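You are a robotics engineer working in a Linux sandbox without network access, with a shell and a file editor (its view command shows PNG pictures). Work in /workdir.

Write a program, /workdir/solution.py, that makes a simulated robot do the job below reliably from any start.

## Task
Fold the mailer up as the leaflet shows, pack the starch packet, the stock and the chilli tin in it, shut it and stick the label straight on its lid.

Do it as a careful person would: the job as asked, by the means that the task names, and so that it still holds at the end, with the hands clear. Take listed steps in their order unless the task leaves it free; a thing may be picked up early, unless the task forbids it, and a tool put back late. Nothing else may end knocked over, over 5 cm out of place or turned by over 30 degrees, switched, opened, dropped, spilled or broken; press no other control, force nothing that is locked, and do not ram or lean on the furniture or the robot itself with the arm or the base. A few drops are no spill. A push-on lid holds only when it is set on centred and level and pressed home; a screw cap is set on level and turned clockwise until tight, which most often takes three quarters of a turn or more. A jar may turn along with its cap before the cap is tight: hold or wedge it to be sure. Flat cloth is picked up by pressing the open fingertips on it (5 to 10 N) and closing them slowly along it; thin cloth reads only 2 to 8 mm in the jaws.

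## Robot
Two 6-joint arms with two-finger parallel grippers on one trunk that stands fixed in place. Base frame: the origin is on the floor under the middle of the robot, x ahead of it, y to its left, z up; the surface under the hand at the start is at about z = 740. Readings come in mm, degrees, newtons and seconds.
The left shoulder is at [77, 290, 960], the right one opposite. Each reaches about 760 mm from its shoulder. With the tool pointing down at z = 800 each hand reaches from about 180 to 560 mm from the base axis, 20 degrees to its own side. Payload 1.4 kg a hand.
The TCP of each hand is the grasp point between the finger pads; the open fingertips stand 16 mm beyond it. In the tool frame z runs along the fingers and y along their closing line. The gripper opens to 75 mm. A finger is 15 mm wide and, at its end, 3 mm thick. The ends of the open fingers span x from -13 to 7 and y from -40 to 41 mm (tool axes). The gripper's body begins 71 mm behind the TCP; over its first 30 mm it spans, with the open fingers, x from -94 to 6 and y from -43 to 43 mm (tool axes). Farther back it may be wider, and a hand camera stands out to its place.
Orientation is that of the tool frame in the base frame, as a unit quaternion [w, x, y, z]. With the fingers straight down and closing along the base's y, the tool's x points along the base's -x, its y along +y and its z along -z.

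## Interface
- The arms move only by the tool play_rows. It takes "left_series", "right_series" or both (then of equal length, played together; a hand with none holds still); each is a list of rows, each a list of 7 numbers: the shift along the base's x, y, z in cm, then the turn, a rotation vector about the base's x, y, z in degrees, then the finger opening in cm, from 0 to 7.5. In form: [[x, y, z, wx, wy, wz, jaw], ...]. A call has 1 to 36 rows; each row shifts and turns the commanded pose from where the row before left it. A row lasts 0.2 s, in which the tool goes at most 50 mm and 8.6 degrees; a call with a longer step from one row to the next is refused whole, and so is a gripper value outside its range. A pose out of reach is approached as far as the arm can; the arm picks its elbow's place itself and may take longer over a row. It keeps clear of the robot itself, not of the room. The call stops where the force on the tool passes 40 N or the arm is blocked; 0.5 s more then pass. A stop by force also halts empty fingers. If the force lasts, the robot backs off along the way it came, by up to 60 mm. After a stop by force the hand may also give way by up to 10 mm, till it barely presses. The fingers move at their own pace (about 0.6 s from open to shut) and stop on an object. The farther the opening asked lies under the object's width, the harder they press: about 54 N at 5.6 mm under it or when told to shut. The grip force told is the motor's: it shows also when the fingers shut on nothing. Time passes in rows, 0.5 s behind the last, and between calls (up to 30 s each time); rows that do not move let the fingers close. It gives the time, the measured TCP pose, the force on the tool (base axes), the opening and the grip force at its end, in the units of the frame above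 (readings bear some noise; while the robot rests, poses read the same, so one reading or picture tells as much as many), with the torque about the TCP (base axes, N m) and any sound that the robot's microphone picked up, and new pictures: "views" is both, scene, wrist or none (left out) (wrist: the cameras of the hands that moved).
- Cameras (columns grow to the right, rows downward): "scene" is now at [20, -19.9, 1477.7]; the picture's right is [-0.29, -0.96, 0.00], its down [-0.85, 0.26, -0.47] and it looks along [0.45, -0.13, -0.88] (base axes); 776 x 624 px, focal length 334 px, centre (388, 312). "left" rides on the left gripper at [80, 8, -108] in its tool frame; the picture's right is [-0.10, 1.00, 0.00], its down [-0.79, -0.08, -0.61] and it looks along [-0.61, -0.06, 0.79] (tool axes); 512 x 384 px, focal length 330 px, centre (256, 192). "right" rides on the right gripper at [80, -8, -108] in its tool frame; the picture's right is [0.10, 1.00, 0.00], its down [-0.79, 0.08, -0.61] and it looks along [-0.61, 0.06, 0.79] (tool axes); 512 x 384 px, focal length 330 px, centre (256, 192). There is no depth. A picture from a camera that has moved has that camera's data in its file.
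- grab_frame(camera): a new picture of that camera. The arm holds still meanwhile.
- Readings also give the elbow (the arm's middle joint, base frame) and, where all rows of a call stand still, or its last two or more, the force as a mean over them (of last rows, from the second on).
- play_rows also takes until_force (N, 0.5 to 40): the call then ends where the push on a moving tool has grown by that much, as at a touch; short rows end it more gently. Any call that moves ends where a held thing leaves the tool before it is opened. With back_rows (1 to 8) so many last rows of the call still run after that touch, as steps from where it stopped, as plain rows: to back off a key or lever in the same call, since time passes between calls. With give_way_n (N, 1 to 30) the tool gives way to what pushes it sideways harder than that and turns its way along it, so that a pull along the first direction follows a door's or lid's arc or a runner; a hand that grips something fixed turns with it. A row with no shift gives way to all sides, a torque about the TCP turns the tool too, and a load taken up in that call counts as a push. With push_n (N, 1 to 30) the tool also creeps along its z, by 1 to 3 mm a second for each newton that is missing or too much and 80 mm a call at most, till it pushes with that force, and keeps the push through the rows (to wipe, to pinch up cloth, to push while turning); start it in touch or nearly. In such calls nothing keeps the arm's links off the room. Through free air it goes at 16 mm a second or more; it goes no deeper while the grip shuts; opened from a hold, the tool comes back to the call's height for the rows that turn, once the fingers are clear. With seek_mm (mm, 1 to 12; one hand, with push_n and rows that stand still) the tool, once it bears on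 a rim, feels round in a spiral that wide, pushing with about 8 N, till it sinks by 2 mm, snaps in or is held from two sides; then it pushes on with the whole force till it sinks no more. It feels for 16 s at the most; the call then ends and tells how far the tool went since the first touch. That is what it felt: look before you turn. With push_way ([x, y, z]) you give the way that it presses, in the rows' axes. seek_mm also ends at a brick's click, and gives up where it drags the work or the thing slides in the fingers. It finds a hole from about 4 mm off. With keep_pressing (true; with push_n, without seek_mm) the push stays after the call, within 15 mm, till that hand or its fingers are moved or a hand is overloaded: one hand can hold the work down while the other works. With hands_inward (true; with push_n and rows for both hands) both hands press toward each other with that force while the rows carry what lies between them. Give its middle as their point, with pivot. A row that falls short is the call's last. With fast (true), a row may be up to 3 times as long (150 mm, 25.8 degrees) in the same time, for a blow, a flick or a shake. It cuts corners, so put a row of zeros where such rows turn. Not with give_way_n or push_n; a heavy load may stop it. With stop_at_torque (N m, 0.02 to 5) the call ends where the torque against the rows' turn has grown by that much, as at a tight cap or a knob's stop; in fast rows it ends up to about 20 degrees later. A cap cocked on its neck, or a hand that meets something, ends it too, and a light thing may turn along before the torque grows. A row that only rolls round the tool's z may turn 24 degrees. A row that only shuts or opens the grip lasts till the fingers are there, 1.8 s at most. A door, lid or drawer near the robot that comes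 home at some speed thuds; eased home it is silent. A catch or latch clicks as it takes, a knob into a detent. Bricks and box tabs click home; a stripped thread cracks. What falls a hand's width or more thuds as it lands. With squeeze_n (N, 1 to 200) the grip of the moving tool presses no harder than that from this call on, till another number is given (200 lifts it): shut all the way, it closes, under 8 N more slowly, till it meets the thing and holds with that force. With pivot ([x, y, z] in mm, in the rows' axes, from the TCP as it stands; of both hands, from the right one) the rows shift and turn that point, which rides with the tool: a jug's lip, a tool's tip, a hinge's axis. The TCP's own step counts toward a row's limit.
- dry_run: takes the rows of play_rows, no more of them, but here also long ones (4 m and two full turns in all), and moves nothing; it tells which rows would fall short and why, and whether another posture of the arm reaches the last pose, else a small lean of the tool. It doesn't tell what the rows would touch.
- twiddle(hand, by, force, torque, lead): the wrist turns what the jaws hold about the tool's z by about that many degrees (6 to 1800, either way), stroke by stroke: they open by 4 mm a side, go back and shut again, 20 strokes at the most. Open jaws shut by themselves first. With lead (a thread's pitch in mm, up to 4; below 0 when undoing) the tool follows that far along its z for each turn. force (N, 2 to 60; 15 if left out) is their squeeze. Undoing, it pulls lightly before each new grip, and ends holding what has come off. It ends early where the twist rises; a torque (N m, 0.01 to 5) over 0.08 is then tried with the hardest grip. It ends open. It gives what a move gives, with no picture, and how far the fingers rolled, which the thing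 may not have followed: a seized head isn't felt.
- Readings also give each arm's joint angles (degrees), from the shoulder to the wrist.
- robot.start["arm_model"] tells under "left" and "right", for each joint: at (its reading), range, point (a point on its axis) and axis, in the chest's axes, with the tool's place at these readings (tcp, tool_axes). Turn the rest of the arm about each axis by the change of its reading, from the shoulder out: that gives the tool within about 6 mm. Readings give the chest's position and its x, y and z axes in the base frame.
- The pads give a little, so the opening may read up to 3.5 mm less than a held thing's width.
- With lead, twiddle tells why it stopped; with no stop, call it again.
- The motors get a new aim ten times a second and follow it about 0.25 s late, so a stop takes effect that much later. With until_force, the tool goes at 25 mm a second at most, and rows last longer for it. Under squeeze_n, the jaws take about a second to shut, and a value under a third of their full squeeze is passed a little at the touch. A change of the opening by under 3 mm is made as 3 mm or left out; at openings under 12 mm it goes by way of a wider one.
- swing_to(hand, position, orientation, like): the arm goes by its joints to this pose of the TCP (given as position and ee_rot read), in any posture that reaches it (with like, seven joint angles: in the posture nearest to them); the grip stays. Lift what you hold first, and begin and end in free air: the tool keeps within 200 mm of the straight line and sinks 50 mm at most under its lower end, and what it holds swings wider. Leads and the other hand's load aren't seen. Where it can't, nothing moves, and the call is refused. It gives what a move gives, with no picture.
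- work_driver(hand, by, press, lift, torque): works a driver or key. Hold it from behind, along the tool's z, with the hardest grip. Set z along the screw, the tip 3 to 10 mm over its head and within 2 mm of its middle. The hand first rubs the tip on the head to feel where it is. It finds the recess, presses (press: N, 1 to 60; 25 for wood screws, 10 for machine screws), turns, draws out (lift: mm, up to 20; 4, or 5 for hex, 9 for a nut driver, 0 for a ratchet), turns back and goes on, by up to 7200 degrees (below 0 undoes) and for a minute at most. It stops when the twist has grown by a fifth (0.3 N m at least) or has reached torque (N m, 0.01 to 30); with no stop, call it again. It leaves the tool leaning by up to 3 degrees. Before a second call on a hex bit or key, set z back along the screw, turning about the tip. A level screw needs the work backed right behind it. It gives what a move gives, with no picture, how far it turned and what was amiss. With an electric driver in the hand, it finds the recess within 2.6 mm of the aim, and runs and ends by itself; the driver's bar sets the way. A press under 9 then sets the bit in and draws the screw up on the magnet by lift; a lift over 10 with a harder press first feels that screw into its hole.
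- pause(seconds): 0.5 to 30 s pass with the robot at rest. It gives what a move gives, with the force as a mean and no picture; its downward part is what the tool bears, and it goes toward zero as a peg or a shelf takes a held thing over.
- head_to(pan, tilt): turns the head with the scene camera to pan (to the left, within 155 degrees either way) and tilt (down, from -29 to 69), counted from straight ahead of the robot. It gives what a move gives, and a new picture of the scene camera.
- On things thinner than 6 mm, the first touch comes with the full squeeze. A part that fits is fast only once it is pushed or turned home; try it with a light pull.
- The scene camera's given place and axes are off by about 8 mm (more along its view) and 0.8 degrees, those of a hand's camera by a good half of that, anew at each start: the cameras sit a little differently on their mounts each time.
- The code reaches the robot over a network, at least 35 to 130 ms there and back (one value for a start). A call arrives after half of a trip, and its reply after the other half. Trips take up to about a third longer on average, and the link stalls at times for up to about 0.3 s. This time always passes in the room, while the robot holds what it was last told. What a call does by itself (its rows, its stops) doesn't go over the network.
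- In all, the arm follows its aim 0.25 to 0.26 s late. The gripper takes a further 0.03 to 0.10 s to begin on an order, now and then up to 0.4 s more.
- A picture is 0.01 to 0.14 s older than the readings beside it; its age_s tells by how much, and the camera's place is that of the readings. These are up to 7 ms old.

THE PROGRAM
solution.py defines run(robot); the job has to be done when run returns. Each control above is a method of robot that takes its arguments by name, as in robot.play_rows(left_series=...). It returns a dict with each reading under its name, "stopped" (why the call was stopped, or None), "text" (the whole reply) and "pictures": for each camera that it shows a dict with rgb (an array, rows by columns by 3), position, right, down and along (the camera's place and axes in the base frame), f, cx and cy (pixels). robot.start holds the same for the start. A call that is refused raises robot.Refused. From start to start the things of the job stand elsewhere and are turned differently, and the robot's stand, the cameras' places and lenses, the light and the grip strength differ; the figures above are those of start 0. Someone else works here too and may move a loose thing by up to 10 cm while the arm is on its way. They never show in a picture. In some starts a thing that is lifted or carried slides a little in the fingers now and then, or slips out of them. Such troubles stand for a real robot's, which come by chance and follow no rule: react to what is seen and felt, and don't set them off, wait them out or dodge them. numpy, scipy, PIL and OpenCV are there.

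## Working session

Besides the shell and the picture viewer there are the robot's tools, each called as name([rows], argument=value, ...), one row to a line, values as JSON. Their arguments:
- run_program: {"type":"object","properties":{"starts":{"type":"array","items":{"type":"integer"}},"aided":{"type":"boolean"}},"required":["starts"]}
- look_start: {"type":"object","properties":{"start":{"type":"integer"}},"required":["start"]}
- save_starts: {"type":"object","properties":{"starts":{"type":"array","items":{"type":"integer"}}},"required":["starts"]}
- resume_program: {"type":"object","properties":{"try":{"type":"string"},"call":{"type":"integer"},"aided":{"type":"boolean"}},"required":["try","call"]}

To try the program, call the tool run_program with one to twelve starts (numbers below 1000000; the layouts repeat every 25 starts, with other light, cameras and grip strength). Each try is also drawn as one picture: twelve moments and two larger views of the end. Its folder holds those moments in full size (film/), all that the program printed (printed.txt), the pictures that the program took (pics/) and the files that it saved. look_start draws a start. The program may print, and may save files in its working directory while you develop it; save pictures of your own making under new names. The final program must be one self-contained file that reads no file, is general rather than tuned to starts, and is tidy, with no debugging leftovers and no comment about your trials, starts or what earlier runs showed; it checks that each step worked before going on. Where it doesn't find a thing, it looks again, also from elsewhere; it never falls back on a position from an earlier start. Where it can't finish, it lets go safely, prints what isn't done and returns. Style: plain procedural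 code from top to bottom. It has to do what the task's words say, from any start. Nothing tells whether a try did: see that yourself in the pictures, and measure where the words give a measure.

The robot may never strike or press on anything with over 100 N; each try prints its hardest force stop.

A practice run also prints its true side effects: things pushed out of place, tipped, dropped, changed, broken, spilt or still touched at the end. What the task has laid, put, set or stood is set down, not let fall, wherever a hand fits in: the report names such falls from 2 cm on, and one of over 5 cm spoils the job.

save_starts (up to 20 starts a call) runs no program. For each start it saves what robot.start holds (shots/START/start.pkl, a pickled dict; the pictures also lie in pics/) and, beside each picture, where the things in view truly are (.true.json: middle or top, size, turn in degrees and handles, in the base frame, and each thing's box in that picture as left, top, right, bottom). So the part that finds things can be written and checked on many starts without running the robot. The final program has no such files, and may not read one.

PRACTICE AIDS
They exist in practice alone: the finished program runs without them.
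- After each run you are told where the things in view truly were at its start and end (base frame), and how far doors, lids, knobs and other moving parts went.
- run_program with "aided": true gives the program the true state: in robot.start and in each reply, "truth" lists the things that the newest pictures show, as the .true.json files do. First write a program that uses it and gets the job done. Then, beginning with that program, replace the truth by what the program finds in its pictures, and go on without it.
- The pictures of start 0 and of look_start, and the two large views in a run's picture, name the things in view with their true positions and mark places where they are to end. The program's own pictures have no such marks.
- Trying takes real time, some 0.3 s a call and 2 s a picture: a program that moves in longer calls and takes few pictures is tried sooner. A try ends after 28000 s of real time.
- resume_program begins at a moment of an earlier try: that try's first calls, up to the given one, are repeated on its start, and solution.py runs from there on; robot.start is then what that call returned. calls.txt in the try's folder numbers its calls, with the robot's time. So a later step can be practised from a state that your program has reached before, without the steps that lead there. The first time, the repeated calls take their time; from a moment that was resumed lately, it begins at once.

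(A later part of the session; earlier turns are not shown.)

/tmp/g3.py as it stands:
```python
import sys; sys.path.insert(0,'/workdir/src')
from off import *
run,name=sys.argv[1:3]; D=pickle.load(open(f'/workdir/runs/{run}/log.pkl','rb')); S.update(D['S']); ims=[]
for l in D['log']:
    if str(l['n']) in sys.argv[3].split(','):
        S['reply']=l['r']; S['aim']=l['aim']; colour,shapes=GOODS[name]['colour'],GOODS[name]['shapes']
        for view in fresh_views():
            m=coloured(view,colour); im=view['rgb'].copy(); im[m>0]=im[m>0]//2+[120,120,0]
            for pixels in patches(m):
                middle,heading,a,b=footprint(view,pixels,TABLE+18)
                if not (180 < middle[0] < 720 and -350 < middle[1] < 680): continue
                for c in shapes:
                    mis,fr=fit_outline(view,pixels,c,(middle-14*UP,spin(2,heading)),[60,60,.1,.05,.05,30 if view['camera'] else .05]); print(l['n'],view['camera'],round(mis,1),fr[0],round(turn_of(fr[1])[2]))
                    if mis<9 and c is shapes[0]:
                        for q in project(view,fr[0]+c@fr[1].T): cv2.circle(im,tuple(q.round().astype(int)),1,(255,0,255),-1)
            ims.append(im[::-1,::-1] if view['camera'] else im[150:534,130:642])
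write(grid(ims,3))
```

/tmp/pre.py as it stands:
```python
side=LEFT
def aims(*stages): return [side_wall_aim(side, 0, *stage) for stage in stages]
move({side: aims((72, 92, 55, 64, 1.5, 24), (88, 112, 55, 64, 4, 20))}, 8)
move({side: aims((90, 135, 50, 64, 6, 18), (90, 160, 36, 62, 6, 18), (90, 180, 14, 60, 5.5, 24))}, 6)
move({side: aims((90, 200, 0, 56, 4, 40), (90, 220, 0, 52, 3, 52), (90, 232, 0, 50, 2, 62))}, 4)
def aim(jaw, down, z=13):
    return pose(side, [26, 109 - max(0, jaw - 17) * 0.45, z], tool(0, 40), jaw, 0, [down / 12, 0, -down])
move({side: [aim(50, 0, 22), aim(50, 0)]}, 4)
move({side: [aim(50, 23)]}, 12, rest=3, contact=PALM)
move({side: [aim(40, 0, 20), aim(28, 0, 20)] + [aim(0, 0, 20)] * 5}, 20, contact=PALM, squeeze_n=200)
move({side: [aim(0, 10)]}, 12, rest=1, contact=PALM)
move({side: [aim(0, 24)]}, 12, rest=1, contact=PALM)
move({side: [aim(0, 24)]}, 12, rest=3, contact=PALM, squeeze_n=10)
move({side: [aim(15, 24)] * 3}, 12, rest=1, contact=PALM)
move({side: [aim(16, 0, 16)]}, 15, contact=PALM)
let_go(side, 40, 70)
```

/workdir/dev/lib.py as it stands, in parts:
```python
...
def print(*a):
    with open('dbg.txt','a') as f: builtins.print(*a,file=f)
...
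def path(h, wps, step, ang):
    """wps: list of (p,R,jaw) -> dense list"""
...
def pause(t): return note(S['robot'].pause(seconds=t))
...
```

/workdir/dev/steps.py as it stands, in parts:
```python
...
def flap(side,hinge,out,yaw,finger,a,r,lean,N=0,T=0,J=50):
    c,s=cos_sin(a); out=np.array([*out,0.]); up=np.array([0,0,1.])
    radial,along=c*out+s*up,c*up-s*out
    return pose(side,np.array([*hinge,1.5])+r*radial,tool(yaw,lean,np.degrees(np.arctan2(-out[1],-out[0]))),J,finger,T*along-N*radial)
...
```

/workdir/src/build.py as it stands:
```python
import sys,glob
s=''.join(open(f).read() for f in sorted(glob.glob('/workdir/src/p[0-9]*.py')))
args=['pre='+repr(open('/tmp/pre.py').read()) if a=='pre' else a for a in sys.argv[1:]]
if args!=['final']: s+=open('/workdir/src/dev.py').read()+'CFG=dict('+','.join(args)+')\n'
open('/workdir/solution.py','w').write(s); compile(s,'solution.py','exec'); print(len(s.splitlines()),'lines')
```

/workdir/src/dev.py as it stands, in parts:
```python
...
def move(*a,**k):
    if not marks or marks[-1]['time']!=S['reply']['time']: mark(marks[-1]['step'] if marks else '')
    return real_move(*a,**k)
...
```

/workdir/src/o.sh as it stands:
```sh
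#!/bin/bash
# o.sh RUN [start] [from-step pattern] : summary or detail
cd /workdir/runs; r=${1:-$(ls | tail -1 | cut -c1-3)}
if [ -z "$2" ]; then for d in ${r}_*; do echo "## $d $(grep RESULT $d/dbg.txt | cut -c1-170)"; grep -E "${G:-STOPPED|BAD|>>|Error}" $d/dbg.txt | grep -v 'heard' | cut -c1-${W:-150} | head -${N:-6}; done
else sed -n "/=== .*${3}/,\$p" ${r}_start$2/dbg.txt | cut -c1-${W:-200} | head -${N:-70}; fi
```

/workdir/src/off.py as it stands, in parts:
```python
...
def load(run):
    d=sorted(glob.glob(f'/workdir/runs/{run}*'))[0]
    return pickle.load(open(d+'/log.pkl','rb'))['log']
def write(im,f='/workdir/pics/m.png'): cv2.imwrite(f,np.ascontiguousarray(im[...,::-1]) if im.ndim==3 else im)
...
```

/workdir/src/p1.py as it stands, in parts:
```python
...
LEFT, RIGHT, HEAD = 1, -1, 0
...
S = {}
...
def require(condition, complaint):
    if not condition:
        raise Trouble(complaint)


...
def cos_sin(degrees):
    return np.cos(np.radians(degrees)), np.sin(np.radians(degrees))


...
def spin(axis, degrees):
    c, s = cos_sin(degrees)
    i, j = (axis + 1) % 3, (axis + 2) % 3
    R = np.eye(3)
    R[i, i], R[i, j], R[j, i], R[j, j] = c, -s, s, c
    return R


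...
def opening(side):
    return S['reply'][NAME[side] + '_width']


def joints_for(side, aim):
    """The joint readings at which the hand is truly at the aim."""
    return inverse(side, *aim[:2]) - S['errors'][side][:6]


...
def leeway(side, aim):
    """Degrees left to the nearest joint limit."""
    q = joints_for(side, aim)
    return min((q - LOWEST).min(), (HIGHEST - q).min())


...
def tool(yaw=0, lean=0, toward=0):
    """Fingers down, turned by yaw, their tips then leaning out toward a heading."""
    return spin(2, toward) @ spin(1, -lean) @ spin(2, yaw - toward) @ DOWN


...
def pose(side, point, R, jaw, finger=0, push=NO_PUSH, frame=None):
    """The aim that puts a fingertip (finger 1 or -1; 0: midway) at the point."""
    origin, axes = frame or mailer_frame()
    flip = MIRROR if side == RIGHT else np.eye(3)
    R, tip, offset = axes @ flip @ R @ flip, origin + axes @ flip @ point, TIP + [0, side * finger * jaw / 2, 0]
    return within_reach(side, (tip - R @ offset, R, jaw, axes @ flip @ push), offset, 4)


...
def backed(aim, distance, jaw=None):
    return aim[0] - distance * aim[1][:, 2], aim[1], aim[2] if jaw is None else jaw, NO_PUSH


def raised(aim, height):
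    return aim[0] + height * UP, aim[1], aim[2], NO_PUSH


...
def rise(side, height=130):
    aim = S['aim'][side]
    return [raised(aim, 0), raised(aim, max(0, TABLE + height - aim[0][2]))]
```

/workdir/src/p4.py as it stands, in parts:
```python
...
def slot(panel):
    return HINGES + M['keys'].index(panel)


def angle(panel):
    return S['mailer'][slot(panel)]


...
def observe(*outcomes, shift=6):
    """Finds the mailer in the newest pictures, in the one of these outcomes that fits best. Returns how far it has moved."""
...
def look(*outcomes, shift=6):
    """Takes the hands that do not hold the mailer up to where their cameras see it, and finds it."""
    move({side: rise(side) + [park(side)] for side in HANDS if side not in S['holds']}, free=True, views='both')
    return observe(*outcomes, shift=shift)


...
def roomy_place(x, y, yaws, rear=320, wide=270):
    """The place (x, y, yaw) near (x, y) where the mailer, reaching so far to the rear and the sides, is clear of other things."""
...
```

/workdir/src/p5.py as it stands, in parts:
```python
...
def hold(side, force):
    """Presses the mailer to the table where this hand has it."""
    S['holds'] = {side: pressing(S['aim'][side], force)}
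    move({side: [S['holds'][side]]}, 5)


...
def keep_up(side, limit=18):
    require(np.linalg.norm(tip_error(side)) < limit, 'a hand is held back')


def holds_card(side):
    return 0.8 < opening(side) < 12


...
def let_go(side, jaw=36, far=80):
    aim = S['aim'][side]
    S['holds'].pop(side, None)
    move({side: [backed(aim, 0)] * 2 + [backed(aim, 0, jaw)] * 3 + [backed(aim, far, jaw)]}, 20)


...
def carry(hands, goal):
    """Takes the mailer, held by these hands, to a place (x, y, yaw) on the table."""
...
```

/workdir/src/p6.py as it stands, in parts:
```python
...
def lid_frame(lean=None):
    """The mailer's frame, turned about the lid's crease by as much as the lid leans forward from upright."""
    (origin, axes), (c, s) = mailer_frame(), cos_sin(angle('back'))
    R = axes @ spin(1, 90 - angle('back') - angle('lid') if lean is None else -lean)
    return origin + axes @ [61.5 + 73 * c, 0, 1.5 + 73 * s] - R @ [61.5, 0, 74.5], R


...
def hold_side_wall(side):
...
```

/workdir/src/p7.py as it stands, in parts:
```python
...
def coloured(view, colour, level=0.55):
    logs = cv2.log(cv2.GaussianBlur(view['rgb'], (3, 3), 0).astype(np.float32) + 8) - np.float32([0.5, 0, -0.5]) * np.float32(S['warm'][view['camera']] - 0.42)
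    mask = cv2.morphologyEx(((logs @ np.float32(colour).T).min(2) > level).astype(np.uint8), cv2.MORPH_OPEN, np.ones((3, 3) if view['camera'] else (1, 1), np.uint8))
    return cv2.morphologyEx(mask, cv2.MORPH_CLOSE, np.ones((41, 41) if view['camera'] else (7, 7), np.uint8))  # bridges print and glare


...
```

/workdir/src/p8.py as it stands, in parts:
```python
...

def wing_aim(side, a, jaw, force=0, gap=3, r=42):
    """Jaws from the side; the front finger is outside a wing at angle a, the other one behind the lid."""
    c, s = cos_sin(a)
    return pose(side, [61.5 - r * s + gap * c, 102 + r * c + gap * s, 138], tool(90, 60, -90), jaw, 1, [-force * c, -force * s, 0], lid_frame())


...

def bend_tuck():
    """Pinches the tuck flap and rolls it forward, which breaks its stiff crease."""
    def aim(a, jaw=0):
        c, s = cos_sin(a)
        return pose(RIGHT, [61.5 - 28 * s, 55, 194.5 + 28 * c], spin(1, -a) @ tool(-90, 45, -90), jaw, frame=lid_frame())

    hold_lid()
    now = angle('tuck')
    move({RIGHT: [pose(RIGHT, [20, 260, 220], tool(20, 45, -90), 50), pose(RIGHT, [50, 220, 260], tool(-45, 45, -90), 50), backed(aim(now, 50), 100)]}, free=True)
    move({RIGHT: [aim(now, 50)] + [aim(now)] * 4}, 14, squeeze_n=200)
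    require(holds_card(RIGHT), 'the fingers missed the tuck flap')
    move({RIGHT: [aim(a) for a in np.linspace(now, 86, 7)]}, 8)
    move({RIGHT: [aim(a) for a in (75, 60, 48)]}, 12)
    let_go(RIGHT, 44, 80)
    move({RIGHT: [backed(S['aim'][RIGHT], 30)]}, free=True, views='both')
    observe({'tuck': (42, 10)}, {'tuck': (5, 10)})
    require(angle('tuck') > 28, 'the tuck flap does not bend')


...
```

resume_program(try="075_start7", call=43, aided=true)

```text
start 7: the program crashed; ended at 119 s after 0 calls; force stops 0; side effects: kit box left back ear is still touched; picture: runs/076_start7/film.png
truly, at the start (base frame, mm): mailer middle [407.0, 20.0, 741.0], turned -102.0 degrees; starch packet middle [406.0, 382.0, 754.0], turned -80.0 degrees; mailer inside top [410.0, 19.0, 743.0], turned -102.0 degrees; stock middle [495.0, 393.0, 754.0], turned -80.0 degrees; chilli tin middle [316.0, 370.0, 754.0], turned -83.0 degrees; label middle [415.0, -372.0, 815.0], turned -76.0 degrees; mailer left front ear middle [341.0, 175.0, 741.0], turned to -0.0 degrees (shut 90.0, open 0.0); label feeder middle [450.0, -363.0, 777.0], turned -76.0 degrees; mailer left wall top middle [447.0, 205.0, 741.0], turned to 0.0 degrees (shut 90.0, open 0.0); mailer left inner wall middle [455.0, 244.0, 741.0], turned to 0.0 degrees (shut 90.0, open 0.0); mailer left outer wall middle [439.0, 166.0, 741.0], turned to 0.0 degrees (shut 90.0, open 0.0); white goods tray middle [403.0, 381.0, 747.0], turned -83.0 degrees; mailer right inner wall middle [358.0, -204.0, 741.0], turned to 0.0 degrees (shut 90.0, open 0.0); mailer front wall middle [311.0, 41.0, 741.0], turned to 0.0 degrees (shut 90.0, open 0.0); mailer right wall top middle [366.0, -166.0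, 741.0], turned to 0.0 degrees (shut 90.0, open 0.0); mailer left back ear middle [530.0, 134.0, 741.0], turned to 0.0 degrees (shut 90.0, open 0.0)
truly, at the end (base frame, mm): mailer middle [389.0, 12.0, 742.0], turned -91.0 degrees; starch packet middle [406.0, 382.0, 754.0], turned -80.0 degrees; mailer inside top [393.0, 12.0, 743.0], turned -91.0 degrees; stock middle [495.0, 393.0, 754.0], turned -80.0 degrees; chilli tin middle [316.0, 370.0, 754.0], turned -83.0 degrees; label middle [415.0, -372.0, 815.0], turned -76.0 degrees; mailer left back ear middle [487.0, 120.0, 769.0], turned to 90.7 degrees (shut 90.0, open 0.0); mailer right back ear middle [484.0, -99.0, 769.0], turned to 90.7 degrees (shut 90.0, open 0.0); mailer left lid wing middle [585.0, 139.0, 742.0], turned to 0.4 degrees (shut 90.0, open 0.0); mailer left outer wall middle [390.0, 162.0, 742.0], turned to 0.1 degrees (shut 90.0, open 0.0); mailer back wall middle [487.0, 11.0, 741.0], turned to -0.0 degrees (shut 90.0, open 0.0); mailer right outer wall middle [387.0, -138.0, 742.0], turned to 0.0 degrees (shut 90.0, open 0.0); mailer right wall top middle [387.0, -178.0, 742.0], turned to -0.0 degrees (shut 90.0, open 0.0); mailer left wall top middle [391.0, 202.0, 742.0], turned to -0.0 degrees (shut 90.0, open 0.0); mailer right lid wing middle [582.0, -120.0, 742.0], turned to 0.1 degrees (shut 90.0, open 0.0); mailer right inner wall middle [387.0, -217.0, 742.0], turned to -0.0 degrees (shut 90.0, open 0.0)
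truly, parts that move: mailer left front ear turns from 90 (shut) to 0 (open) degrees: -0 at the start, -0 to -0 on the way, 0 at the end; mailer left wall top turns from 90 (shut) to 0 (open) degrees: 0 at the start, 0 to 0 on the way, -0 at the end; mailer left inner wall turns from 90 (shut) to 0 (open) degrees: 0 at the start, 0 to 0 on the way, -0 at the end; mailer left outer wall turns from 90 (shut) to 0 (open) degrees: 0 at the start, 0 to 0.1 on the way, 0.1 at the end; mailer right inner wall turns from 90 (shut) to 0 (open) degrees: 0 at the start, 0 to 0 on the way, -0 at the end; mailer front wall turns from 90 (shut) to 0 (open) degrees: 0 at the start, 0 to 0.1 on the way, 0.1 at the end; mailer right wall top turns from 90 (shut) to 0 (open) degrees: 0 at the start, 0 to 0 on the way, -0 at the end; mailer left back ear turns from 90 (shut) to 0 (open) degrees: 0 at the start, 0 to 172 on the way, 90.7 at the end
Traceback (most recent call last):
  File "solution.py", line 1578, in run
    S.update(found['S']); H.update(found['H']); first=([n for n,*_ in STEPS]+['end']).index(CFG.get('first',found['step'])); w.start=robot.start
             ~~~~~^^^^^
TypeError: 'NoneType' object is not subscriptable
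```

```bash
cd /workdir && python3 - <<'E'
p='/workdir/src/p7.py'; s=open(p).read()
a=s.index("    mask = cv2.morphologyEx(((logs"); b=s.index("    return cv2.morphologyEx(mask, cv2.MORPH_CLOSE, np.ones((41")
s=s[:a]+"""    mask = ((logs @ np.float32(colour).T).min(2) > level).astype(np.uint8)
    _, labels, stats, _ = cv2.connectedComponentsWithStats(mask)
    mask *= stats[labels, cv2.CC_STAT_AREA] > (40 if view['camera'] else 4)
"""+s[b:]
open(p,'w').write(s)
E
python3 /tmp/g3.py 075_start7 stock 190,191,193 | sort -k3 -n | head -5; grep -n "581.6" runs/075_start7/calls.txt; python3 src/build.py "first='fold the wings'" "pics=('stick_label','take_label','squeeze_wing')"
```

```text
190 0 1.9 [491.1 380.9 744. ] -78
190 0 2.0 [478.2 370.2 744. ] -78
191 1 2.9 [493.1 376.7 744. ] -82
193 1 3.0 [493.8 376.3 744. ] -81
190 1 5.6 [490.7 385.9 744. ] 110
218:218 581.6 s play_rows
1599 lines
```

resume_program(try="075_start7", call=218, aided=true)

```text
start 7: the program ran to its end; ended at 609 s after 11 calls; force stops 0; side effects: kit box right side is still touched; kit box right inner is still touched; kit box lid is still touched; kit box flap is still touched; kit box left dust is still touched; picture: runs/077_start7/film.png
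truly, at the start (base frame, mm): mailer middle [407.0, 20.0, 741.0], turned -102.0 degrees; starch packet middle [406.0, 382.0, 754.0], turned -80.0 degrees; mailer inside top [410.0, 19.0, 743.0], turned -102.0 degrees; stock middle [495.0, 393.0, 754.0], turned -80.0 degrees; chilli tin middle [316.0, 370.0, 754.0], turned -83.0 degrees; label middle [415.0, -372.0, 815.0], turned -76.0 degrees; mailer left front ear middle [341.0, 175.0, 741.0], turned to -0.0 degrees (shut 90.0, open 0.0); label feeder middle [450.0, -363.0, 777.0], turned -76.0 degrees; mailer left wall top middle [447.0, 205.0, 741.0], turned to 0.0 degrees (shut 90.0, open 0.0); mailer left inner wall middle [455.0, 244.0, 741.0], turned to 0.0 degrees (shut 90.0, open 0.0); mailer left outer wall middle [439.0, 166.0, 741.0], turned to 0.0 degrees (shut 90.0, open 0.0); white goods tray middle [403.0, 381.0, 747.0], turned -83.0 degrees; mailer right inner wall middle [358.0, -204.0, 741.0], turned to 0.0 degrees (shut 90.0, open 0.0); mailer front wall middle [311.0, 41.0, 741.0], turned to 0.0 degrees (shut 90.0, open 0.0); mailer right wall top middle [366.0, -166.0, 741.0], turned to 0.0 degrees (shut 90.0, open 0.0); mailer left back ear middle [530.0, 134.0, 741.0], turned to 0.0 degrees (shut 90.0, open 0.0)
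truly, at the end (base frame, mm): mailer middle [373.0, 7.0, 741.0], turned -87.0 degrees; starch packet middle [375.0, -55.0, 753.0], turned -176.0 degrees; mailer inside top [377.0, 7.0, 743.0], turned -87.0 degrees; stock middle [372.0, -4.0, 753.0], turned -176.0 degrees; chilli tin middle [363.0, 48.0, 753.0], turned -108.0 degrees; label middle [415.0, -372.0, 815.0], turned -76.0 degrees; mailer right inner wall middle [378.0, -99.0, 778.0], turned to 89.4 degrees (shut 90.0, open 0.0); mailer right outer wall middle [378.0, -106.0, 778.0], turned to 90.2 degrees (shut 90.0, open 0.0); mailer right wall top middle [378.0, -102.0, 814.0], turned to 91.0 degrees (shut 90.0, open 0.0); mailer right front ear middle [344.0, -104.0, 777.0], turned to 89.8 degrees (shut 90.0, open 0.0); mailer left lid wing middle [416.0, 137.0, 874.0], turned to 20.4 degrees (shut 90.0, open 0.0); mailer lid middle [432.0, 10.0, 874.0], turned to -0.2 degrees (shut 90.0, open 0.0); mailer right lid wing middle [438.0, -119.0, 875.0], turned to 0.0 degrees (shut 90.0, open 0.0); mailer left wall top middle [367.0, 117.0, 815.0], turned to 86.7 degrees (shut 90.0, open 0.0); mailer front wall middle [311.0, 4.0, 778.0], turned to 89.3 degrees (shut 90.0, open 0.0); mailer tuck flap middle [432.0, 10.0, 967.0], turned to -1.9 degrees (shut 90.0, open 0.0)
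truly, parts that move: mailer left front ear turns from 90 (shut) to 0 (open) degrees: -0 at the start, -0 to 89.5 on the way, 89.5 at the end; mailer left wall top turns from 90 (shut) to 0 (open) degrees: 0 at the start, 0 to 87.2 on the way, 86.7 at the end; mailer left inner wall turns from 90 (shut) to 0 (open) degrees: 0 at the start, 0 to 92.3 on the way, 92.3 at the end; mailer left outer wall turns from 90 (shut) to 0 (open) degrees: 0 at the start, 0 to 89.6 on the way, 89.6 at the end; mailer right inner wall turns from 90 (shut) to 0 (open) degrees: 0 at the start, 0 to 90.3 on the way, 89.4 at the end; mailer front wall turns from 90 (shut) to 0 (open) degrees: 0 at the start, 0 to 89.3 on the way, 89.3 at the end; mailer right wall top turns from 90 (shut) to 0 (open) degrees: 0 at the start, 0 to 91 on the way, 91 at the end; mailer left back ear turns from 90 (shut) to 0 (open) degrees: 0 at the start, 0 to 89.6 on the way, 89.6 at the end
FAILED fold the wings: Trouble('a hand is held back')
```

```bash
cd /workdir && N=170 W=400 src/o.sh 077 7 "fold the wings" | sed -E 's/ (sta|sto|chi)\[[^]]*\]//g' | cut -c1-150
```

```text
=== fold the wings: call 218 t=581.6
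#219 hold_lid/hold_side_wall:979 L[-63 208 180]e[1 0 0]F[1 0 -1]w49 R[-7 -111 111]e[2 0 1]F[0 1 2]w44 M[-1 1 0] FW=89 BW=89 LID=-8 LFE=90 LBE=90 LO=90
#220 hold_lid/hold_side_wall:980 R[-9 -110 40]e[0 0 0]F[-1 0 2]w8.8 M[-1 1 0] RO=90 RI=90
#221 hold_side_wall/hold:708 R[-11 -110 37]e[-3 0 -3]F[1 0 15]w8.8 M[-1 1 0]
#222 hold_lid/carry:759 L[-54 213 180]e[1 1 0]F[2 0 0]w49 R[-8 -110 40]e[0 -1 0]F[0 0 0]w8.8 M[-6 -3 1]
#223 hold_lid/hold:708 R[-10 -111 37]e[-1 -2 -3]F[2 2 15]w8.8 M[1 0 -1]
#224 hold_lid/look:630 L[-54 214 180]e[0 0 0]F[1 -1 0]w49 M[1 0 -1]
   see q=0.73 at [372.  -1.  -0.] err[ 1.8 -0.3  0.8]  0.8s
#225 hold_lid/squeeze_wing:1231 L[128 198 163]e[-3 -2 1]F[-5 -2 1]w61 M[-2 0 -1]
#226 hold_lid/squeeze_wing:1232 L[116 145 129]e[2 1 -3]F[1 0 -1]w61 M[-2 0 -1]
#227 hold_lid/squeeze_wing:1234 L[80 143 130]e[-8 -2 -5]F[4 1 -2]w61 M[-3 0 0] LW=15
#228 hold_lid/squeeze_wing:1236 L[87 84 142]e[17 7 3]F[5 4 -2]w46 M[-7 -3 2] LID=-0 LW=20 RT=91 RI=89

#229 <module>:74 L[87 84 142]e[17 7 3]F[5 4 -1]w46 R[-11 -111 37]e[-2 -5 -3]F[-1 -1 14]w8.8 M[-7 -3 2]
RESULT FAILED fold the wings: Trouble('a hand is held back')
```

```bash
cd /workdir && python3 src/m.py 077_start7 226,227,228 l 3 1.1; python3 - <<'E'
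import pickle
for run in ('074','077'):
    D=pickle.load(open(f'/workdir/runs/{run}_start7/log.pkl','rb'))
    for l in D['log']:
        if l['n'] in (224,227,228):
            print(run,l['n'],[(t['name'][7:],t['now'],t['pivot']) for t in l['r'].get('truth',[]) if t['name'] in('mailer left lid wing','mailer lid','mailer back wall','mailer left wall top','mailer left inner wall')])
E
```

```text
074 224 [('back wall', 89.9, [439.0, 13.0, 742.0]), ('lid', -7.2, [439.0, 13.0, 815.0]), ('left lid wing', -1.3, [445.0, 115.0, 872.0])]
074 227 [('left lid wing', 132.6, [446.0, 115.0, 872.0]), ('lid', -9.4, [438.0, 12.0, 815.0]), ('left wall top', 86.9, [375.0, 125.0, 815.0])]
074 228 [('left lid wing', 172.0, [445.0, 115.0, 872.0]), ('lid', -6.3, [439.0, 13.0, 814.0]), ('left wall top', 86.7, [375.0, 125.0, 814.0])]
077 224 [('back wall', 89.1, [440.0, 10.0, 741.0]), ('lid', -7.9, [441.0, 10.0, 814.0]), ('left lid wing', -1.3, [449.0, 112.0, 872.0])]
077 227 [('left lid wing', 14.7, [434.0, 113.0, 873.0]), ('left wall top', 86.8, [374.0, 124.0, 815.0]), ('back wall', 91.1, [438.0, 11.0, 742.0])]
077 228 [('left lid wing', 20.4, [427.0, 112.0, 873.0]), ('lid', -0.2, [433.0, 10.0, 814.0]), ('left wall top', 86.7, [367.0, 121.0, 815.0])]
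```

View /workdir/pics/m.png

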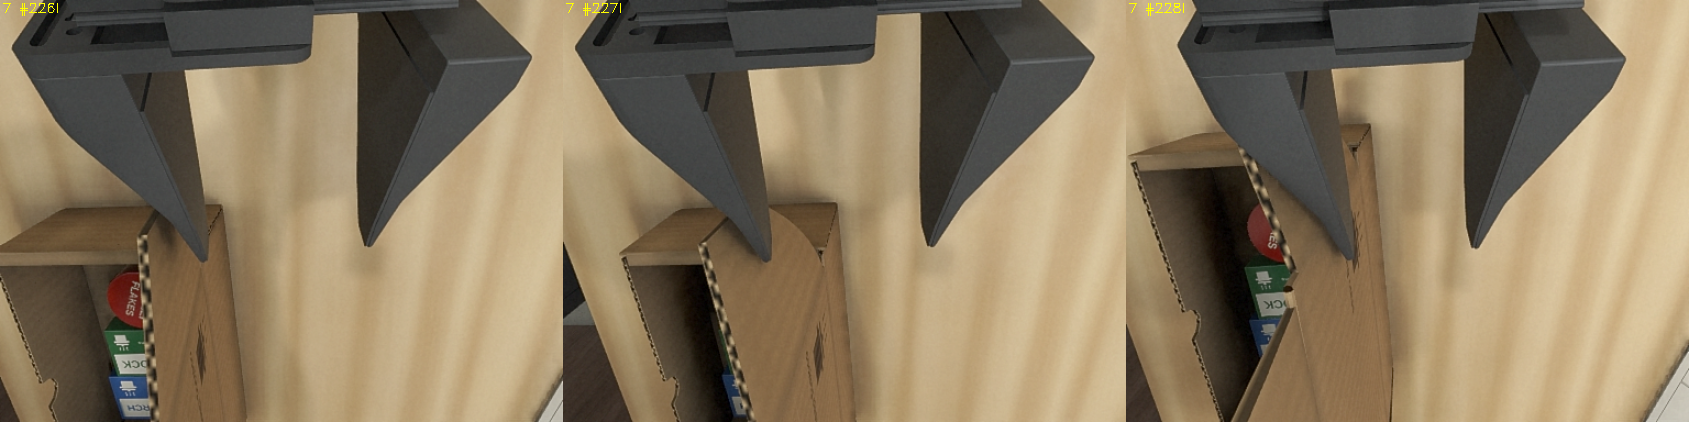

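```bash
cd /workdir && cat > /tmp/k2.py <<'E'
import sys; sys.path.insert(0,'/workdir/src')
from off import *
D=pickle.load(open('/workdir/runs/077_start7/log.pkl','rb')); S.update(D['S']); S['errors'][:]=0
S['mailer'][slot('lid')]=-7
for cy in (0,-120,120):
  S['mailer'][[0,1,5]]=370,cy,0
  for yaw,lean in ((90,60),(90,45),(-90,60),(-90,45),(90,25),(-90,25)):
    out=[]
    for a in (0,30,60,80,110):
        c,s=cos_sin(a); aim=pose(LEFT,[61.5-38*s,102+38*c,150],spin(2,a)@tool(yaw,lean,-90),0,frame=lid_frame())
        q=joints_for(LEFT,aim); out.append(f"{a}:{leeway(LEFT,aim):.0f}{q[3:].round().astype(int)}")
    print(cy,yaw,lean,*out)
E
python3 /tmp/k2.py
```

```text
0 90 60 0:27[55 31 84] 30:-23[-11  42 141] 60:-61[-34  83 179] 80:-40[ -26  114 -158] 110:5[  20  141 -113]
0 90 45 0:28[58 45 90] 30:-17[ 17  54 135] 60:-60[  0  83 178] 80:-37[   5  106 -155] 110:5[  35  126 -113]
0 -90 60 0:26[ 58  30 -83] 30:43[  4  47 -31] 60:33[-10  83   0] 80:36[ -5 109  18] 110:38[ 26 138  54]
0 -90 45 0:26[ 62  44 -77] 30:54[ 27  58 -36] 60:50[15 84 -2] 80:53[ 19 102  19] 110:47[ 41 123  54]
0 90 25 0:22[65 64 96] 30:-16[ 44  70 134] 60:-58[ 35  85 176] 80:-38[  37   96 -156] 110:1[  52  107 -117]
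0 -90 25 0:18[ 70  64 -71] 30:36[ 52  72 -37] 60:42[46 85 -3] 80:41[47 94 19] 110:29[ 59 106  52]
-120 90 60 0:-0[ 21  31 118] 30:-45[-27  58 163] 60:-49[ -31  101 -167] 80:-27[ -12  125 -145] 110:19[ 46 143 -99]
-120 90 45 0:4[ 40  45 114] 30:-39[  5  64 157] 60:-48[   1   96 -166] 80:-23[  15  114 -141] 110:17[  55  128 -101]
-120 -90 60 0:29[ 29  33 -52] 30:51[ -7  61 -14] 60:48[-9 98 11] 80:55[  4 121  29] 110:35[ 50 141  70]
-120 -90 45 0:40[ 48  47 -56] 30:63[ 21  67 -19] 60:67[18 94 11] 80:61[ 27 111  32] 110:27[ 61 126  68]
-120 90 25 0:4[ 60  64 114] 30:-35[ 40  74 153] 60:-49[  37   90 -167] 80:-24[  44  100 -142] 110:12[  68  108 -106]
-120 -90 25 0:17[ 71  65 -56] 30:34[ 54  75 -22] 60:36[52 89 10] 80:30[58 98 31] 110:10[ 78 107  64]
120 90 60 0:4[84 37 56] 30:13[ 25  34 105] 60:-39[-23  58 157] 80:-59[ -30   91 -177] 110:-17[  -6  134 -135]
120 90 45 0:10[78 50 68] 30:11[ 38  49 107] 60:-35[  9  66 153] 80:-59[   4   90 -177] 110:-15[  19  121 -133]
120 -90 60 0:2[  84   33 -116] 30:32[ 30  36 -59] 60:30[ -3  63 -18] 80:26[-7 91  2] 110:37[  7 129  34]
120 -90 45 0:7[  81   47 -101] 30:45[ 43  50 -59] 60:46[ 20  70 -20] 80:43[16 90  2] 110:52[ 27 117  36]
120 90 25 0:13[75 67 78] 30:6[ 53  68 112] 60:-34[ 39  78 152] 80:-60[  36   89 -178] 110:-17[  43  105 -135]
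120 -90 25 0:12[ 76  65 -89] 30:30[ 58  69 -55] 60:42[ 46  80 -21] 80:44[44 89  1] 110:38[ 50 103  35]
```

```bash
cd /workdir && python3 - <<'E'
p='/workdir/src/p8.py'; s=open(p).read()
a=s.index("def wing_aim"); b=s.index("def bend_tuck")
s=s[:a]+'''def bend_wing(side):
    """Pinches a wing and rolls it forward, which breaks its stiff crease."""
    def aim(a, jaw=0):
        c, s = cos_sin(a)
        return pose(side, [61.5 - 34 * s, 102 + 34 * c, 138], spin(2, a) @ tool(-90, 55, -90), jaw, frame=lid_frame())

    wing, now = ('wing', side), angle(('wing', side))
    if now > 25:
        return
    move({side: rise(side, 170) + [pose(side, [0, 290, 190], tool(-40, 35, -90), 44), backed(aim(now, 44), 90), backed(aim(now, 44), 60)]}, free=True)
    move({side: [aim(now, 44)] + [aim(now)] * 4}, 14, squeeze_n=200)
    require(holds_card(side), 'the fingers missed a wing')
    for a in np.linspace(now, 90, 7):
        move({side: [aim(a)]}, 10)
    move({side: [aim(a) for a in (70, 50)]}, 12)
    let_go(side, 44, 75)
    move({side: [raised(S['aim'][side], 25)]}, free=True, views='both')
    observe({wing: (42, 10), 'lid': (angle('lid'), 4)}, {wing: (5, 10), 'lid': (angle('lid'), 4)})
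    require(angle(wing) > 25, 'a wing does not bend')


def wing_tool(side):
    """The left hand keeps its camera on top, so that its fingers stay below the tuck flap."""
    return tool(90 * side, 60, -90)


def wing_aim(side, a, jaw, force=0, gap=3, r=42):
    """Jaws from the side; the front finger is outside a wing at angle a, the other one behind the lid."""
    c, s = cos_sin(a)
    return pose(side, [61.5 - r * s + gap * c, 102 + r * c + gap * s, 138], wing_tool(side), jaw, side, [-force * c, -force * s, 0], lid_frame())


def squeeze_wing(side):
    """Sweeps a wing in and squeezes it flat against the lid, so that it springs back to a little past square."""
    bend_wing(side)
    now = min(angle(('wing', side)), 95)
    start = wing_aim(side, now, 60, 0, 24)
    move({side: rise(side, 170) + [pose(side, [0, 300, 180], tool(15 * side, 35, -90), 60)] * (side == LEFT) + [backed(start, 120), backed(start, 65)]}, free=True)
    move({side: [start, wing_aim(side, now, 60, 0, 10)]}, 12)
    stages = [(45, 60, 1.5), (70, 60, 2), (90, 60, 2.5), (110, 56, 3), (130, 46, 3)]
    move({side: [wing_aim(side, *stage) for stage in stages if stage[0] > now]}, 7)
    keep_up(side)
    shut = pose(side, [58.5, 64, 138], wing_tool(side), 0, frame=lid_frame())
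    move({side: [wing_aim(side, 150, 34, 2), wing_aim(side, 165, 22, 1)] + [shut] * 5}, 7, squeeze_n=200)
    require(3.5 < opening(side) < 12, 'the fingers missed a wing')
    S['mailer'][slot(('wing', side))] = 172


def hold_lid():
    """The left hand takes the lid by its folded wing, while the right one holds the mailer."""
    if LEFT in S['holds']:
        return
    if RIGHT not in S['holds']:
        hold_side_wall(RIGHT)
    carry([RIGHT], roomy_place(368, 0, [0], rear=65, wide=116))
    hold(RIGHT, 12)
    look()
    squeeze_wing(LEFT)
    let_go(RIGHT, 40, 70)
    S['holds'] = {LEFT: S['aim'][LEFT]}
    move({RIGHT: rise(RIGHT)})
    look({'lid': (angle('lid'), 4)})


def fold_right_wing():
    def aim(u, v, z, jaw):
        return pose(RIGHT, [u, v, z], wing_tool(RIGHT), jaw, 1, frame=lid_frame())

    hold_lid()
    squeeze_wing(RIGHT)
    S['reply'] = S['robot'].pause(seconds=2)
    move({RIGHT: [aim(65, 64, 138, jaw) for jaw in (14, 28, 42, 56, 70, 70)] + [aim(70, 110, 163, 72), aim(70, 210, 188, 72)]}, 14)
    look({('wing', RIGHT): (96, 8)}, {('wing', RIGHT): (40, 25)})
    require(angle(('wing', RIGHT)) > 88, 'the right wing does not stay in')


'''+s[b:]
s=s.replace("""    move({RIGHT: [pose(RIGHT, [20, 260, 220], tool(20, 45, -90), 50), pose(RIGHT, [50, 220, 260], tool(-45, 45, -90), 50), backed(aim(now, 50), 100)]}, free=True)""",
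"""    move({RIGHT: [pose(RIGHT, [30, 220, 260], tool(-45, 45, -90), 50), backed(aim(now, 50), 100)]}, free=True)""")
open(p,'w').write(s)
E
python3 src/build.py "first='fold the wings'" "pics=('stick_label','take_label','bend_wing')"
```

```text
1623 lines
```

resume_program(try="075_start7", call=218, aided=true)

```text
start 7: the program ran to its end; ended at 750 s after 66 calls; force stops 0; side effects: none; picture: runs/078_start7/film.png
truly, at the start (base frame, mm): mailer middle [407.0, 20.0, 741.0], turned -102.0 degrees; starch packet middle [406.0, 382.0, 754.0], turned -80.0 degrees; mailer inside top [410.0, 19.0, 743.0], turned -102.0 degrees; stock middle [495.0, 393.0, 754.0], turned -80.0 degrees; chilli tin middle [316.0, 370.0, 754.0], turned -83.0 degrees; label middle [415.0, -372.0, 815.0], turned -76.0 degrees; mailer left front ear middle [341.0, 175.0, 741.0], turned to -0.0 degrees (shut 90.0, open 0.0); label feeder middle [450.0, -363.0, 777.0], turned -76.0 degrees; mailer left wall top middle [447.0, 205.0, 741.0], turned to 0.0 degrees (shut 90.0, open 0.0); mailer left inner wall middle [455.0, 244.0, 741.0], turned to 0.0 degrees (shut 90.0, open 0.0); mailer left outer wall middle [439.0, 166.0, 741.0], turned to 0.0 degrees (shut 90.0, open 0.0); white goods tray middle [403.0, 381.0, 747.0], turned -83.0 degrees; mailer right inner wall middle [358.0, -204.0, 741.0], turned to 0.0 degrees (shut 90.0, open 0.0); mailer front wall middle [311.0, 41.0, 741.0], turned to 0.0 degrees (shut 90.0, open 0.0); mailer right wall top middle [366.0, -166.0, 741.0], turned to 0.0 degrees (shut 90.0, open 0.0); mailer left back ear middle [530.0, 134.0, 741.0], turned to 0.0 degrees (shut 90.0, open 0.0)
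truly, at the end (base frame, mm): starch packet middle [435.0, -51.0, 753.0], turned -168.0 degrees; chilli tin middle [395.0, 51.0, 753.0], turned -99.0 degrees; label middle [415.0, -372.0, 815.0], turned -76.0 degrees; mailer right wall top middle [450.0, -94.0, 815.0], turned to 88.3 degrees (shut 90.0, open 0.0); mailer left wall top middle [403.0, 121.0, 815.0], turned to 85.2 degrees (shut 90.0, open 0.0); mailer right lid wing middle [446.0, -83.0, 795.0], turned to 97.6 degrees (shut 90.0, open 0.0); mailer right front ear middle [417.0, -101.0, 777.0], turned to 89.5 degrees (shut 90.0, open 0.0); mailer right outer wall middle [451.0, -97.0, 778.0], turned to 89.6 degrees (shut 90.0, open 0.0); mailer left lid wing middle [404.0, 107.0, 796.0], turned to 103.2 degrees (shut 90.0, open 0.0); mailer left front ear middle [370.0, 114.0, 777.0], turned to 89.6 degrees (shut 90.0, open 0.0); mailer left outer wall middle [402.0, 124.0, 778.0], turned to 89.6 degrees (shut 90.0, open 0.0); mailer left inner wall middle [404.0, 118.0, 779.0], turned to 94.3 degrees (shut 90.0, open 0.0); label feeder middle [450.0, -363.0, 777.0], turned -76.0 degrees; mailer lid middle [428.0, 14.0, 822.0], turned to 82.3 degrees (shut 90.0, open 0.0); mailer tuck flap middle [370.0, 1.0, 797.0], turned to 96.4 degrees (shut 90.0, open 0.0); mailer front wall middle [366.0, 0.0, 778.0], turned to 89.4 degrees (shut 90.0, open 0.0)
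truly, parts that move: mailer left front ear turns from 90 (shut) to 0 (open) degrees: -0 at the start, -0 to 89.6 on the way, 89.6 at the end; mailer left wall top turns from 90 (shut) to 0 (open) degrees: 0 at the start, 0 to 87.1 on the way, 85.2 at the end; mailer left inner wall turns from 90 (shut) to 0 (open) degrees: 0 at the start, 0 to 94.3 on the way, 94.3 at the end; mailer left outer wall turns from 90 (shut) to 0 (open) degrees: 0 at the start, 0 to 89.6 on the way, 89.6 at the end; mailer right inner wall turns from 90 (shut) to 0 (open) degrees: 0 at the start, 0 to 90.8 on the way, 90.8 at the end; mailer front wall turns from 90 (shut) to 0 (open) degrees: 0 at the start, 0 to 89.5 on the way, 89.4 at the end; mailer right wall top turns from 90 (shut) to 0 (open) degrees: 0 at the start, 0 to 90.1 on the way, 88.3 at the end; mailer left back ear turns from 90 (shut) to 0 (open) degrees: 0 at the start, 0 to 89.6 on the way, 89.6 at the end
FAILED shut the lid: Trouble('the lid does not stay shut')
```

```bash
cd /workdir && N=170 W=400 src/o.sh 078 7 "fold the wings" | sed -E 's/ (sta|sto|chi)\[[^]]*\]//g' | cut -c1-150 | tail -n +8
```

```text
   see q=0.72 at [371.  -1.   0.] err[ 1.4 -0.9  0.1]  0.7s
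#225 squeeze_wing/bend_wing:1230 L[82 185 170]e[-1 1 0]F[-1 0 1]w43 M[-1 1 0]
#226 squeeze_wing/bend_wing:1231 L[74 134 137]e[-1 -1 0]F[2 0 0]w2.1 M[-1 1 0] LW=-4
#227 squeeze_wing/bend_wing:1234 L[74 134 137]e[-1 -1 0]F[2 1 0]w2.1 M[-1 1 0]
#228 squeeze_wing/bend_wing:1234 L[66 134 138]e[1 -1 0]F[5 1 0]w2.1 M[-1 1 0] LW=12
#229 squeeze_wing/bend_wing:1234 L[57 131 139]e[0 -1 0]F[3 0 -1]w2.1 M[-1 1 0] LW=27
#230 squeeze_wing/bend_wing:1234 L[50 126 140]e[1 0 0]F[5 -1 -1]w2.1 M[-1 1 0] LW=43
#231 squeeze_wing/bend_wing:1234 L[44 119 141]e[1 0 0]F[4 0 1]w2.1 M[-1 1 0] LW=59
#232 squeeze_wing/bend_wing:1234 L[40 111 142]e[1 1 0]F[-3 3 -1]w2.1 M[-1 1 0] LW=75
#233 squeeze_wing/bend_wing:1234 L[39 102 142]e[1 1 0]F[-2 4 1]w2.1 M[-1 1 0] LW=90
#234 squeeze_wing/bend_wing:1235 L[47 124 141]e[1 1 0]F[0 0 0]w2.1 M[-1 1 0] LW=51
#235 bend_wing/let_go:739 L[5 162 192]e[0 -1 2]F[2 -2 -1]w44 M[-1 1 0] LW=44
#236 squeeze_wing/bend_wing:1237 L[6 162 217]e[1 -1 2]F[0 0 -2]w44 M[-1 1 0]
   see q=0.71 at [372.  -2.   0.] err[ 2.2 -1.5  0.5]  1.6s
#237 hold_lid/squeeze_wing:1258 L[93 206 164]e[-2 0 -4]F[6 3 -1]w59 M[-2 2 -1]
#238 hold_lid/squeeze_wing:1259 L[82 140 137]e[1 0 1]F[4 2 -2]w59 M[-2 2 -1]
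#239 hold_lid/squeeze_wing:1261 L[62 75 142]e[2 -2 3]F[0 1 -1]w46 M[-2 2 -1] LW=133
#240 hold_lid/squeeze_wing:1264 L[70 65 142]e[1 2 4]F[-2 3 2]w7.3 M[-2 2 -1] LW=172
#241 hold_lid/let_go:739 R[-42 -105 105]e[0 0 0]F[1 1 -1]w40 M[1 -2 1] RO=90 RT=89
#242 fold_right_wing/hold_lid:1281 R[-43 -105 114]e[0 -1 0]F[0 0 -2]w40 M[1 -2 1]
#243 hold_lid/look:630 R[-57 -211 178]e[0 0 -2]F[-4 0 -1]w50 M[1 -3 1] LI=93
   see q=0.70 at [373.  -3.   2.] err[-0.   1.4  0. ] LT+7 0.7s
#244 squeeze_wing/bend_wing:1230 R[75 -183 171]e[0 0 -1]F[6 -1 0]w44 M[0 -1 0]
#245 squeeze_wing/bend_wing:1231 R[72 -135 140]e[1 -1 3]F[3 0 1]w2.1 M[0 -1 0]
#246 squeeze_wing/bend_wing:1234 R[72 -135 140]e[1 -1 3]F[4 -2 -1]w2.1 M[0 -1 0]
#247 squeeze_wing/bend_wing:1234 R[62 -134 141]e[1 -2 3]F[5 -2 0]w2.1 M[1 -2 0] RW=15
#248 squeeze_wing/bend_wing:1234 R[54 -130 142]e[1 -1 3]F[3 -1 0]w2.1 M[1 -2 0] RW=30
#249 squeeze_wing/bend_wing:1234 L[67 67 142]e[1 1 4]F[-2 0 1]w6.6 R[46 -125 143]e[1 -1 3]F[4 0 -1]w2.1 M[2 -2 0] RW=45
#250 squeeze_wing/bend_wing:1234 R[41 -119 145]e[2 -2 4]F[3 0 0]w2.1 M[2 -2 0] RW=60
#251 squeeze_wing/bend_wing:1234 R[37 -110 145]e[1 -2 3]F[-3 -4 -2]w2.1 M[2 -2 0] RW=76
#252 squeeze_wing/bend_wing:1234 R[35 -102 145]e[2 -2 3]F[1 -2 -1]w2.1 M[2 -2 1] RW=91
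#253 squeeze_wing/bend_wing:1235 R[43 -125 144]e[3 -3 3]F[-4 -1 -1]w2.1 M[3 -2 1] RW=52
#254 bend_wing/let_go:739 R[0 -160 195]e[2 -1 6]F[4 2 0]w44 M[3 -3 1] RW=44
#255 squeeze_wing/bend_wing:1237 R[-2 -161 219]e[1 -1 5]F[-1 1 -2]w44 M[3 -3 1]
   see q=0.73 at [378.  -4.   3.] err[2.8 2.4 0. ] LT+6 1.6s
#256 fold_right_wing/squeeze_wing:1258 R[94 -202 165]e[-2 1 -2]F[-4 1 -1]w60 M[-3 -2 0]
#257 fold_right_wing/squeeze_wing:1259 R[82 -139 136]e[1 -2 0]F[5 -2 -1]w60 M[-3 -2 0]
#258 fold_right_wing/squeeze_wing:1261 R[66 -76 139]e[4 0 0]F[0 -2 -2]w46 M[-3 -2 0] RW=138
#259 fold_right_wing/squeeze_wing:1264 R[67 -70 138]e[1 -6 0]F[-2 -2 1]w6.6 M[0 -1 1] LT=87 RW=172
#260 fold_right_wing:1291 M[0 0 0]
#261 fold_right_wing:1292 R[51 -210 188]e[3 -1 0]F[-5 2 0]w70 M[0 -1 0] RW=98
#262 fold_right_wing/look:630 R[-52 -215 179]e[2 -2 -1]F[-4 -1 -2]w50 M[0 -1 1]
   see q=0.68 at [379.  -6.   3.] err[ 0.8 -0.1 -0.8] LBE-5 LT+6 1.6s
=== bend the tuck flap: call 262 t=681.9
#263 bend_tuck:1305 R[90 -124 294]e[7 3 2]F[-5 0 -3]w50 M[-1 0 1]
#264 bend_tuck:1306 R[79 -58 217]e[-1 -3 -5]F[-1 -1 -1]w2.1 M[-2 0 0]
#265 bend_tuck:1308 R[47 -61 202]e[-3 -6 3]F[-1 -3 5]w2.1 M[-1 0 0] LID=-5 TK=82
#266 bend_tuck:1309 R[58 -58 213]e[-3 -5 -2]F[-2 -2 0]w2.1 M[-2 -1 -1] TK=44
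#267 bend_tuck/let_go:739 R[17 -113 258]e[-5 -2 1]F[2 1 0]w44 M[-2 -1 0] TK=40
#268 bend_tuck:1311 R[1 -133 271]e[-8 -1 -2]F[0 1 -3]w44 M[-2 -1 0]
   see q=0.73 at [380.  -8.   3.] err[ 2.  -1.7  0.2] TK+5 LBE-5 LT+7 1.7s
=== shut the lid: call 268 t=700.7
#269 shut_lid/fold_tuck_under:1346 L[10 65 121]e[-5 0 6]F[-2 2 10]w6.6 R[3 -202 280]e[0 -1 0]F[-3 1 -2]w70 M[-2 2 0] LID=42
   see q=0.64 at [379.  -5.   3.] err[ 1.6  1.4 -0.2] LT+8 0.9s
#270 shut_lid/fold_tuck_under:1350 R[-28 -41 200]e[1 -3 -2]F[3 2 2]w70 M[-2 -1 0]
#271 shut_lid/fold_tuck_under:1351 R[-30 -39 173]e[-1 0 3]F[1 0 2]w70 M[-2 -1 0] TK=45
#272 fold_tuck_under/push:1342 L[5 64 119]e[-9 -1 3]F[2 2 6]w6.6 R[-16 -41 130]e[-4 -3 -1]F[-2 -1 3]w58 M[-1 -1 0] LID=46 TK=109
   see q=0.54 at [381.  -6.   4.] err[2.  0.8 0.6] LT+7 1.1s
#273 fold_tuck_under/push:1342 L[5 66 117]e[-2 1 2]F[0 1 0]w6.6 R[-28 -38 131]e[-6 1 10]F[-2 0 2]w39 M[7 0 1] LID=50 LT=86 LI=93
   STOPPED stopped in row 6 (right hand): the held thing left the tool; the commanded pose is now the measured one
#274 fold_tuck_under/push:1342 L[4 66 115]e[-2 1 -1]F[0 0 6]w6.6 R[-26 -38 128]e[-4 1 8]F[-4 -2 6]w38 M[8 0 1] RT=89
   see q=0.51 at [390.  -4.   5.] err[1.  1.8 0.4] LT+7 LW+5 1.2s
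#275 fold_tuck_under/push:1342 L[7 65 113]e[3 1 -3]F[1 0 3]w7.0 R[-22 -39 124]e[-6 0 7]F[-4 -4 10]w34 M[2 -1 1]t3 LID=57 TK=114 LT=86
   see q=0.48 at [393.  -3.   6.] err[ 1.6  1.7 -0.1] LT+6 LW+7 1.2s
#276 fold_tuck_under/push:1342 L[11 65 110]e[12 3 -5]F[4 1 2]w7.3 R[-20 -40 124]e[1 1 13]F[-7 -5 11]w30 M[5 2 2]t9 LID=65
   see q=0.54 at [399.   1.   8.] err[ 0.1  1.6 -0.3] LT+6 LW+6 1.2s
#277 shut_lid:1365 L[-25 87 117]e[13 -66 -38]F[0 1 1]w40 R[-39 -38 118]e[4 1 6]F[0 -1 1]w28 M[20 1 3] LID=61 LI=94 LW=133
   STOPPED stopped in row 8 (right hand): the held thing left the tool; the commanded pose is now the measured one
#278 shut_lid:1365 L[-40 152 154]e[-2 -1 -1]F[0 -1 -2]w44 R[-39 -38 117]e[4 0 5]F[0 0 3]w28 M[20 1 3] TK=112 LW=103
   see q=0.63 at [416.   3.  11.] err[-2.7  1.4  0.2] LO+7 LT+7 1.0s
#279 shut_lid:1368 R[-50 -40 98]e[-6 0 -9]F[0 0 3]w28 M[4 0 0] LID=73 TK=102
#280 shut_lid:1369 R[-66 -42 97]e[-3 -3 -6]F[-5 -2 2]w72 M[4 0 0] LID=77
   see q=0.66 at [417.   3.  12.] err[-2.8  0.9  1. ] LO+7 LT+7 1.2s
#281 shut_lid:1372 R[-66 -41 94]e[0 -1 13]F[-2 -2 6]w72 M[3 -1 -1] LID=82 TK=96
#282 shut_lid:1373 R[-66 -41 138]e[0 -1 -2]F[0 -1 -1]w72 M[3 -1 -1]
#283 shut_lid/look:630 L[-57 215 182]e[-1 -1 2]F[0 0 -1]w50 R[-49 -215 179]e[-1 0 -1]F[0 0 -1]w51 M[3 -1 -1]
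   see q=0.67 at [421.   2.  11.] err[ 1.2 -0.7  0.4] LO+10 LT+7 RO+11 1.8s

#284 <module>:74 L[-57 215 183]e[-1 -1 3]F[-1 0 -1]w50 R[-49 -215 179]e[-1 0 -1]F[-2 -1 -1]w51 M[-1 1 0]
RESULT FAILED shut the lid: Trouble('the lid does not stay shut')
```

```bash
cd /workdir; python3 - <<'E'
import sys; sys.path.insert(0,'/workdir/src')
from off import *
for run,lo,hi in (('074',246,255),('078',269,281)):
    D=pickle.load(open(f'/workdir/runs/{run}_start7/log.pkl','rb'))
    for l in D['log']:
        if lo<=l['n']<=hi:
            T={t['name'][7:]:t.get('now') for t in l['r'].get('truth',[])}; o=l.get('observe')
            print(run,l['n'],'w',l['r']['right_width'],'cmd',round(l['aim'][-1][2],1),'F',l['r']['right_finger_force'],'true',T.get('lid'),T.get('tuck flap'),'est',o and o['x'][[slot('lid'),slot('tuck')]])
E
python3 src/m.py 078_start7 272,274,278 lr 6 0.55
```

```text
074 246 w 70.0 cmd 70.0 F 0.1 true 44.8 39.7 est [46.2 46.7]
074 247 w 70.0 cmd 70.0 F 0.0 true 45.2 39.7 est None
074 248 w 59.1 cmd 59.1 F 0.9 true 48.6 100.5 est [ 49.3 100.4]
074 249 w 39.2 cmd 39.0 F 3.9 true 49.4 112.1 est None
074 250 w 38.8 cmd 39.0 F 2.5 true 50.5 114.2 est [ 49.8 114.4]
074 251 w 38.8 cmd 39.0 F 2.3 true 52.5 111.2 est [ 49.3 111.3]
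074 252 w 36.0 cmd 38.3 F 4.6 true 61.0 113.9 est None
074 253 w 36.8 cmd 38.3 F 0.6 true 74.0 102.0 est None
074 254 w 72.1 cmd 72.0 F 0.9 true 75.4 101.0 est [ 72.9 100.5]
074 255 w 71.8 cmd 72.0 F 0.0 true 79.1 98.7 est None
078 269 w 69.6 cmd 70.0 F 0.0 true 41.7 40.2 est [42.9 43.8]
078 270 w 69.6 cmd 70.0 F 0.0 true 41.9 40.2 est None
078 271 w 69.6 cmd 70.0 F 0.1 true 42.2 45.1 est None
078 272 w 58.4 cmd 58.0 F 1.8 true 46.1 108.7 est [ 46.1 107.7]
078 273 w 38.8 cmd 38.5 F 1.8 true 49.5 107.0 est None
078 274 w 38.5 cmd 38.5 F 0.3 true 50.1 108.9 est [ 49.2 109.1]
078 275 w 34.3 cmd 33.8 F 5.0 true 57.4 114.4 est [ 57.4 115. ]
078 276 w 29.7 cmd 29.0 F 9.2 true 64.6 114.4 est [ 63.7 118.9]
078 277 w 27.6 cmd 29.0 F 3.2 true 60.7 113.0 est None
078 278 w 27.6 cmd 29.0 F 4.7 true 61.0 111.7 est [ 65.2 115.3]
078 279 w 27.6 cmd 29.0 F 1.3 true 72.9 102.5 est None
078 280 w 72.4 cmd 72.0 F 0.7 true 77.0 100.2 est [78.9 97.8]
078 281 w 72.1 cmd 72.0 F 0.1 true 82.3 96.3 est None
```

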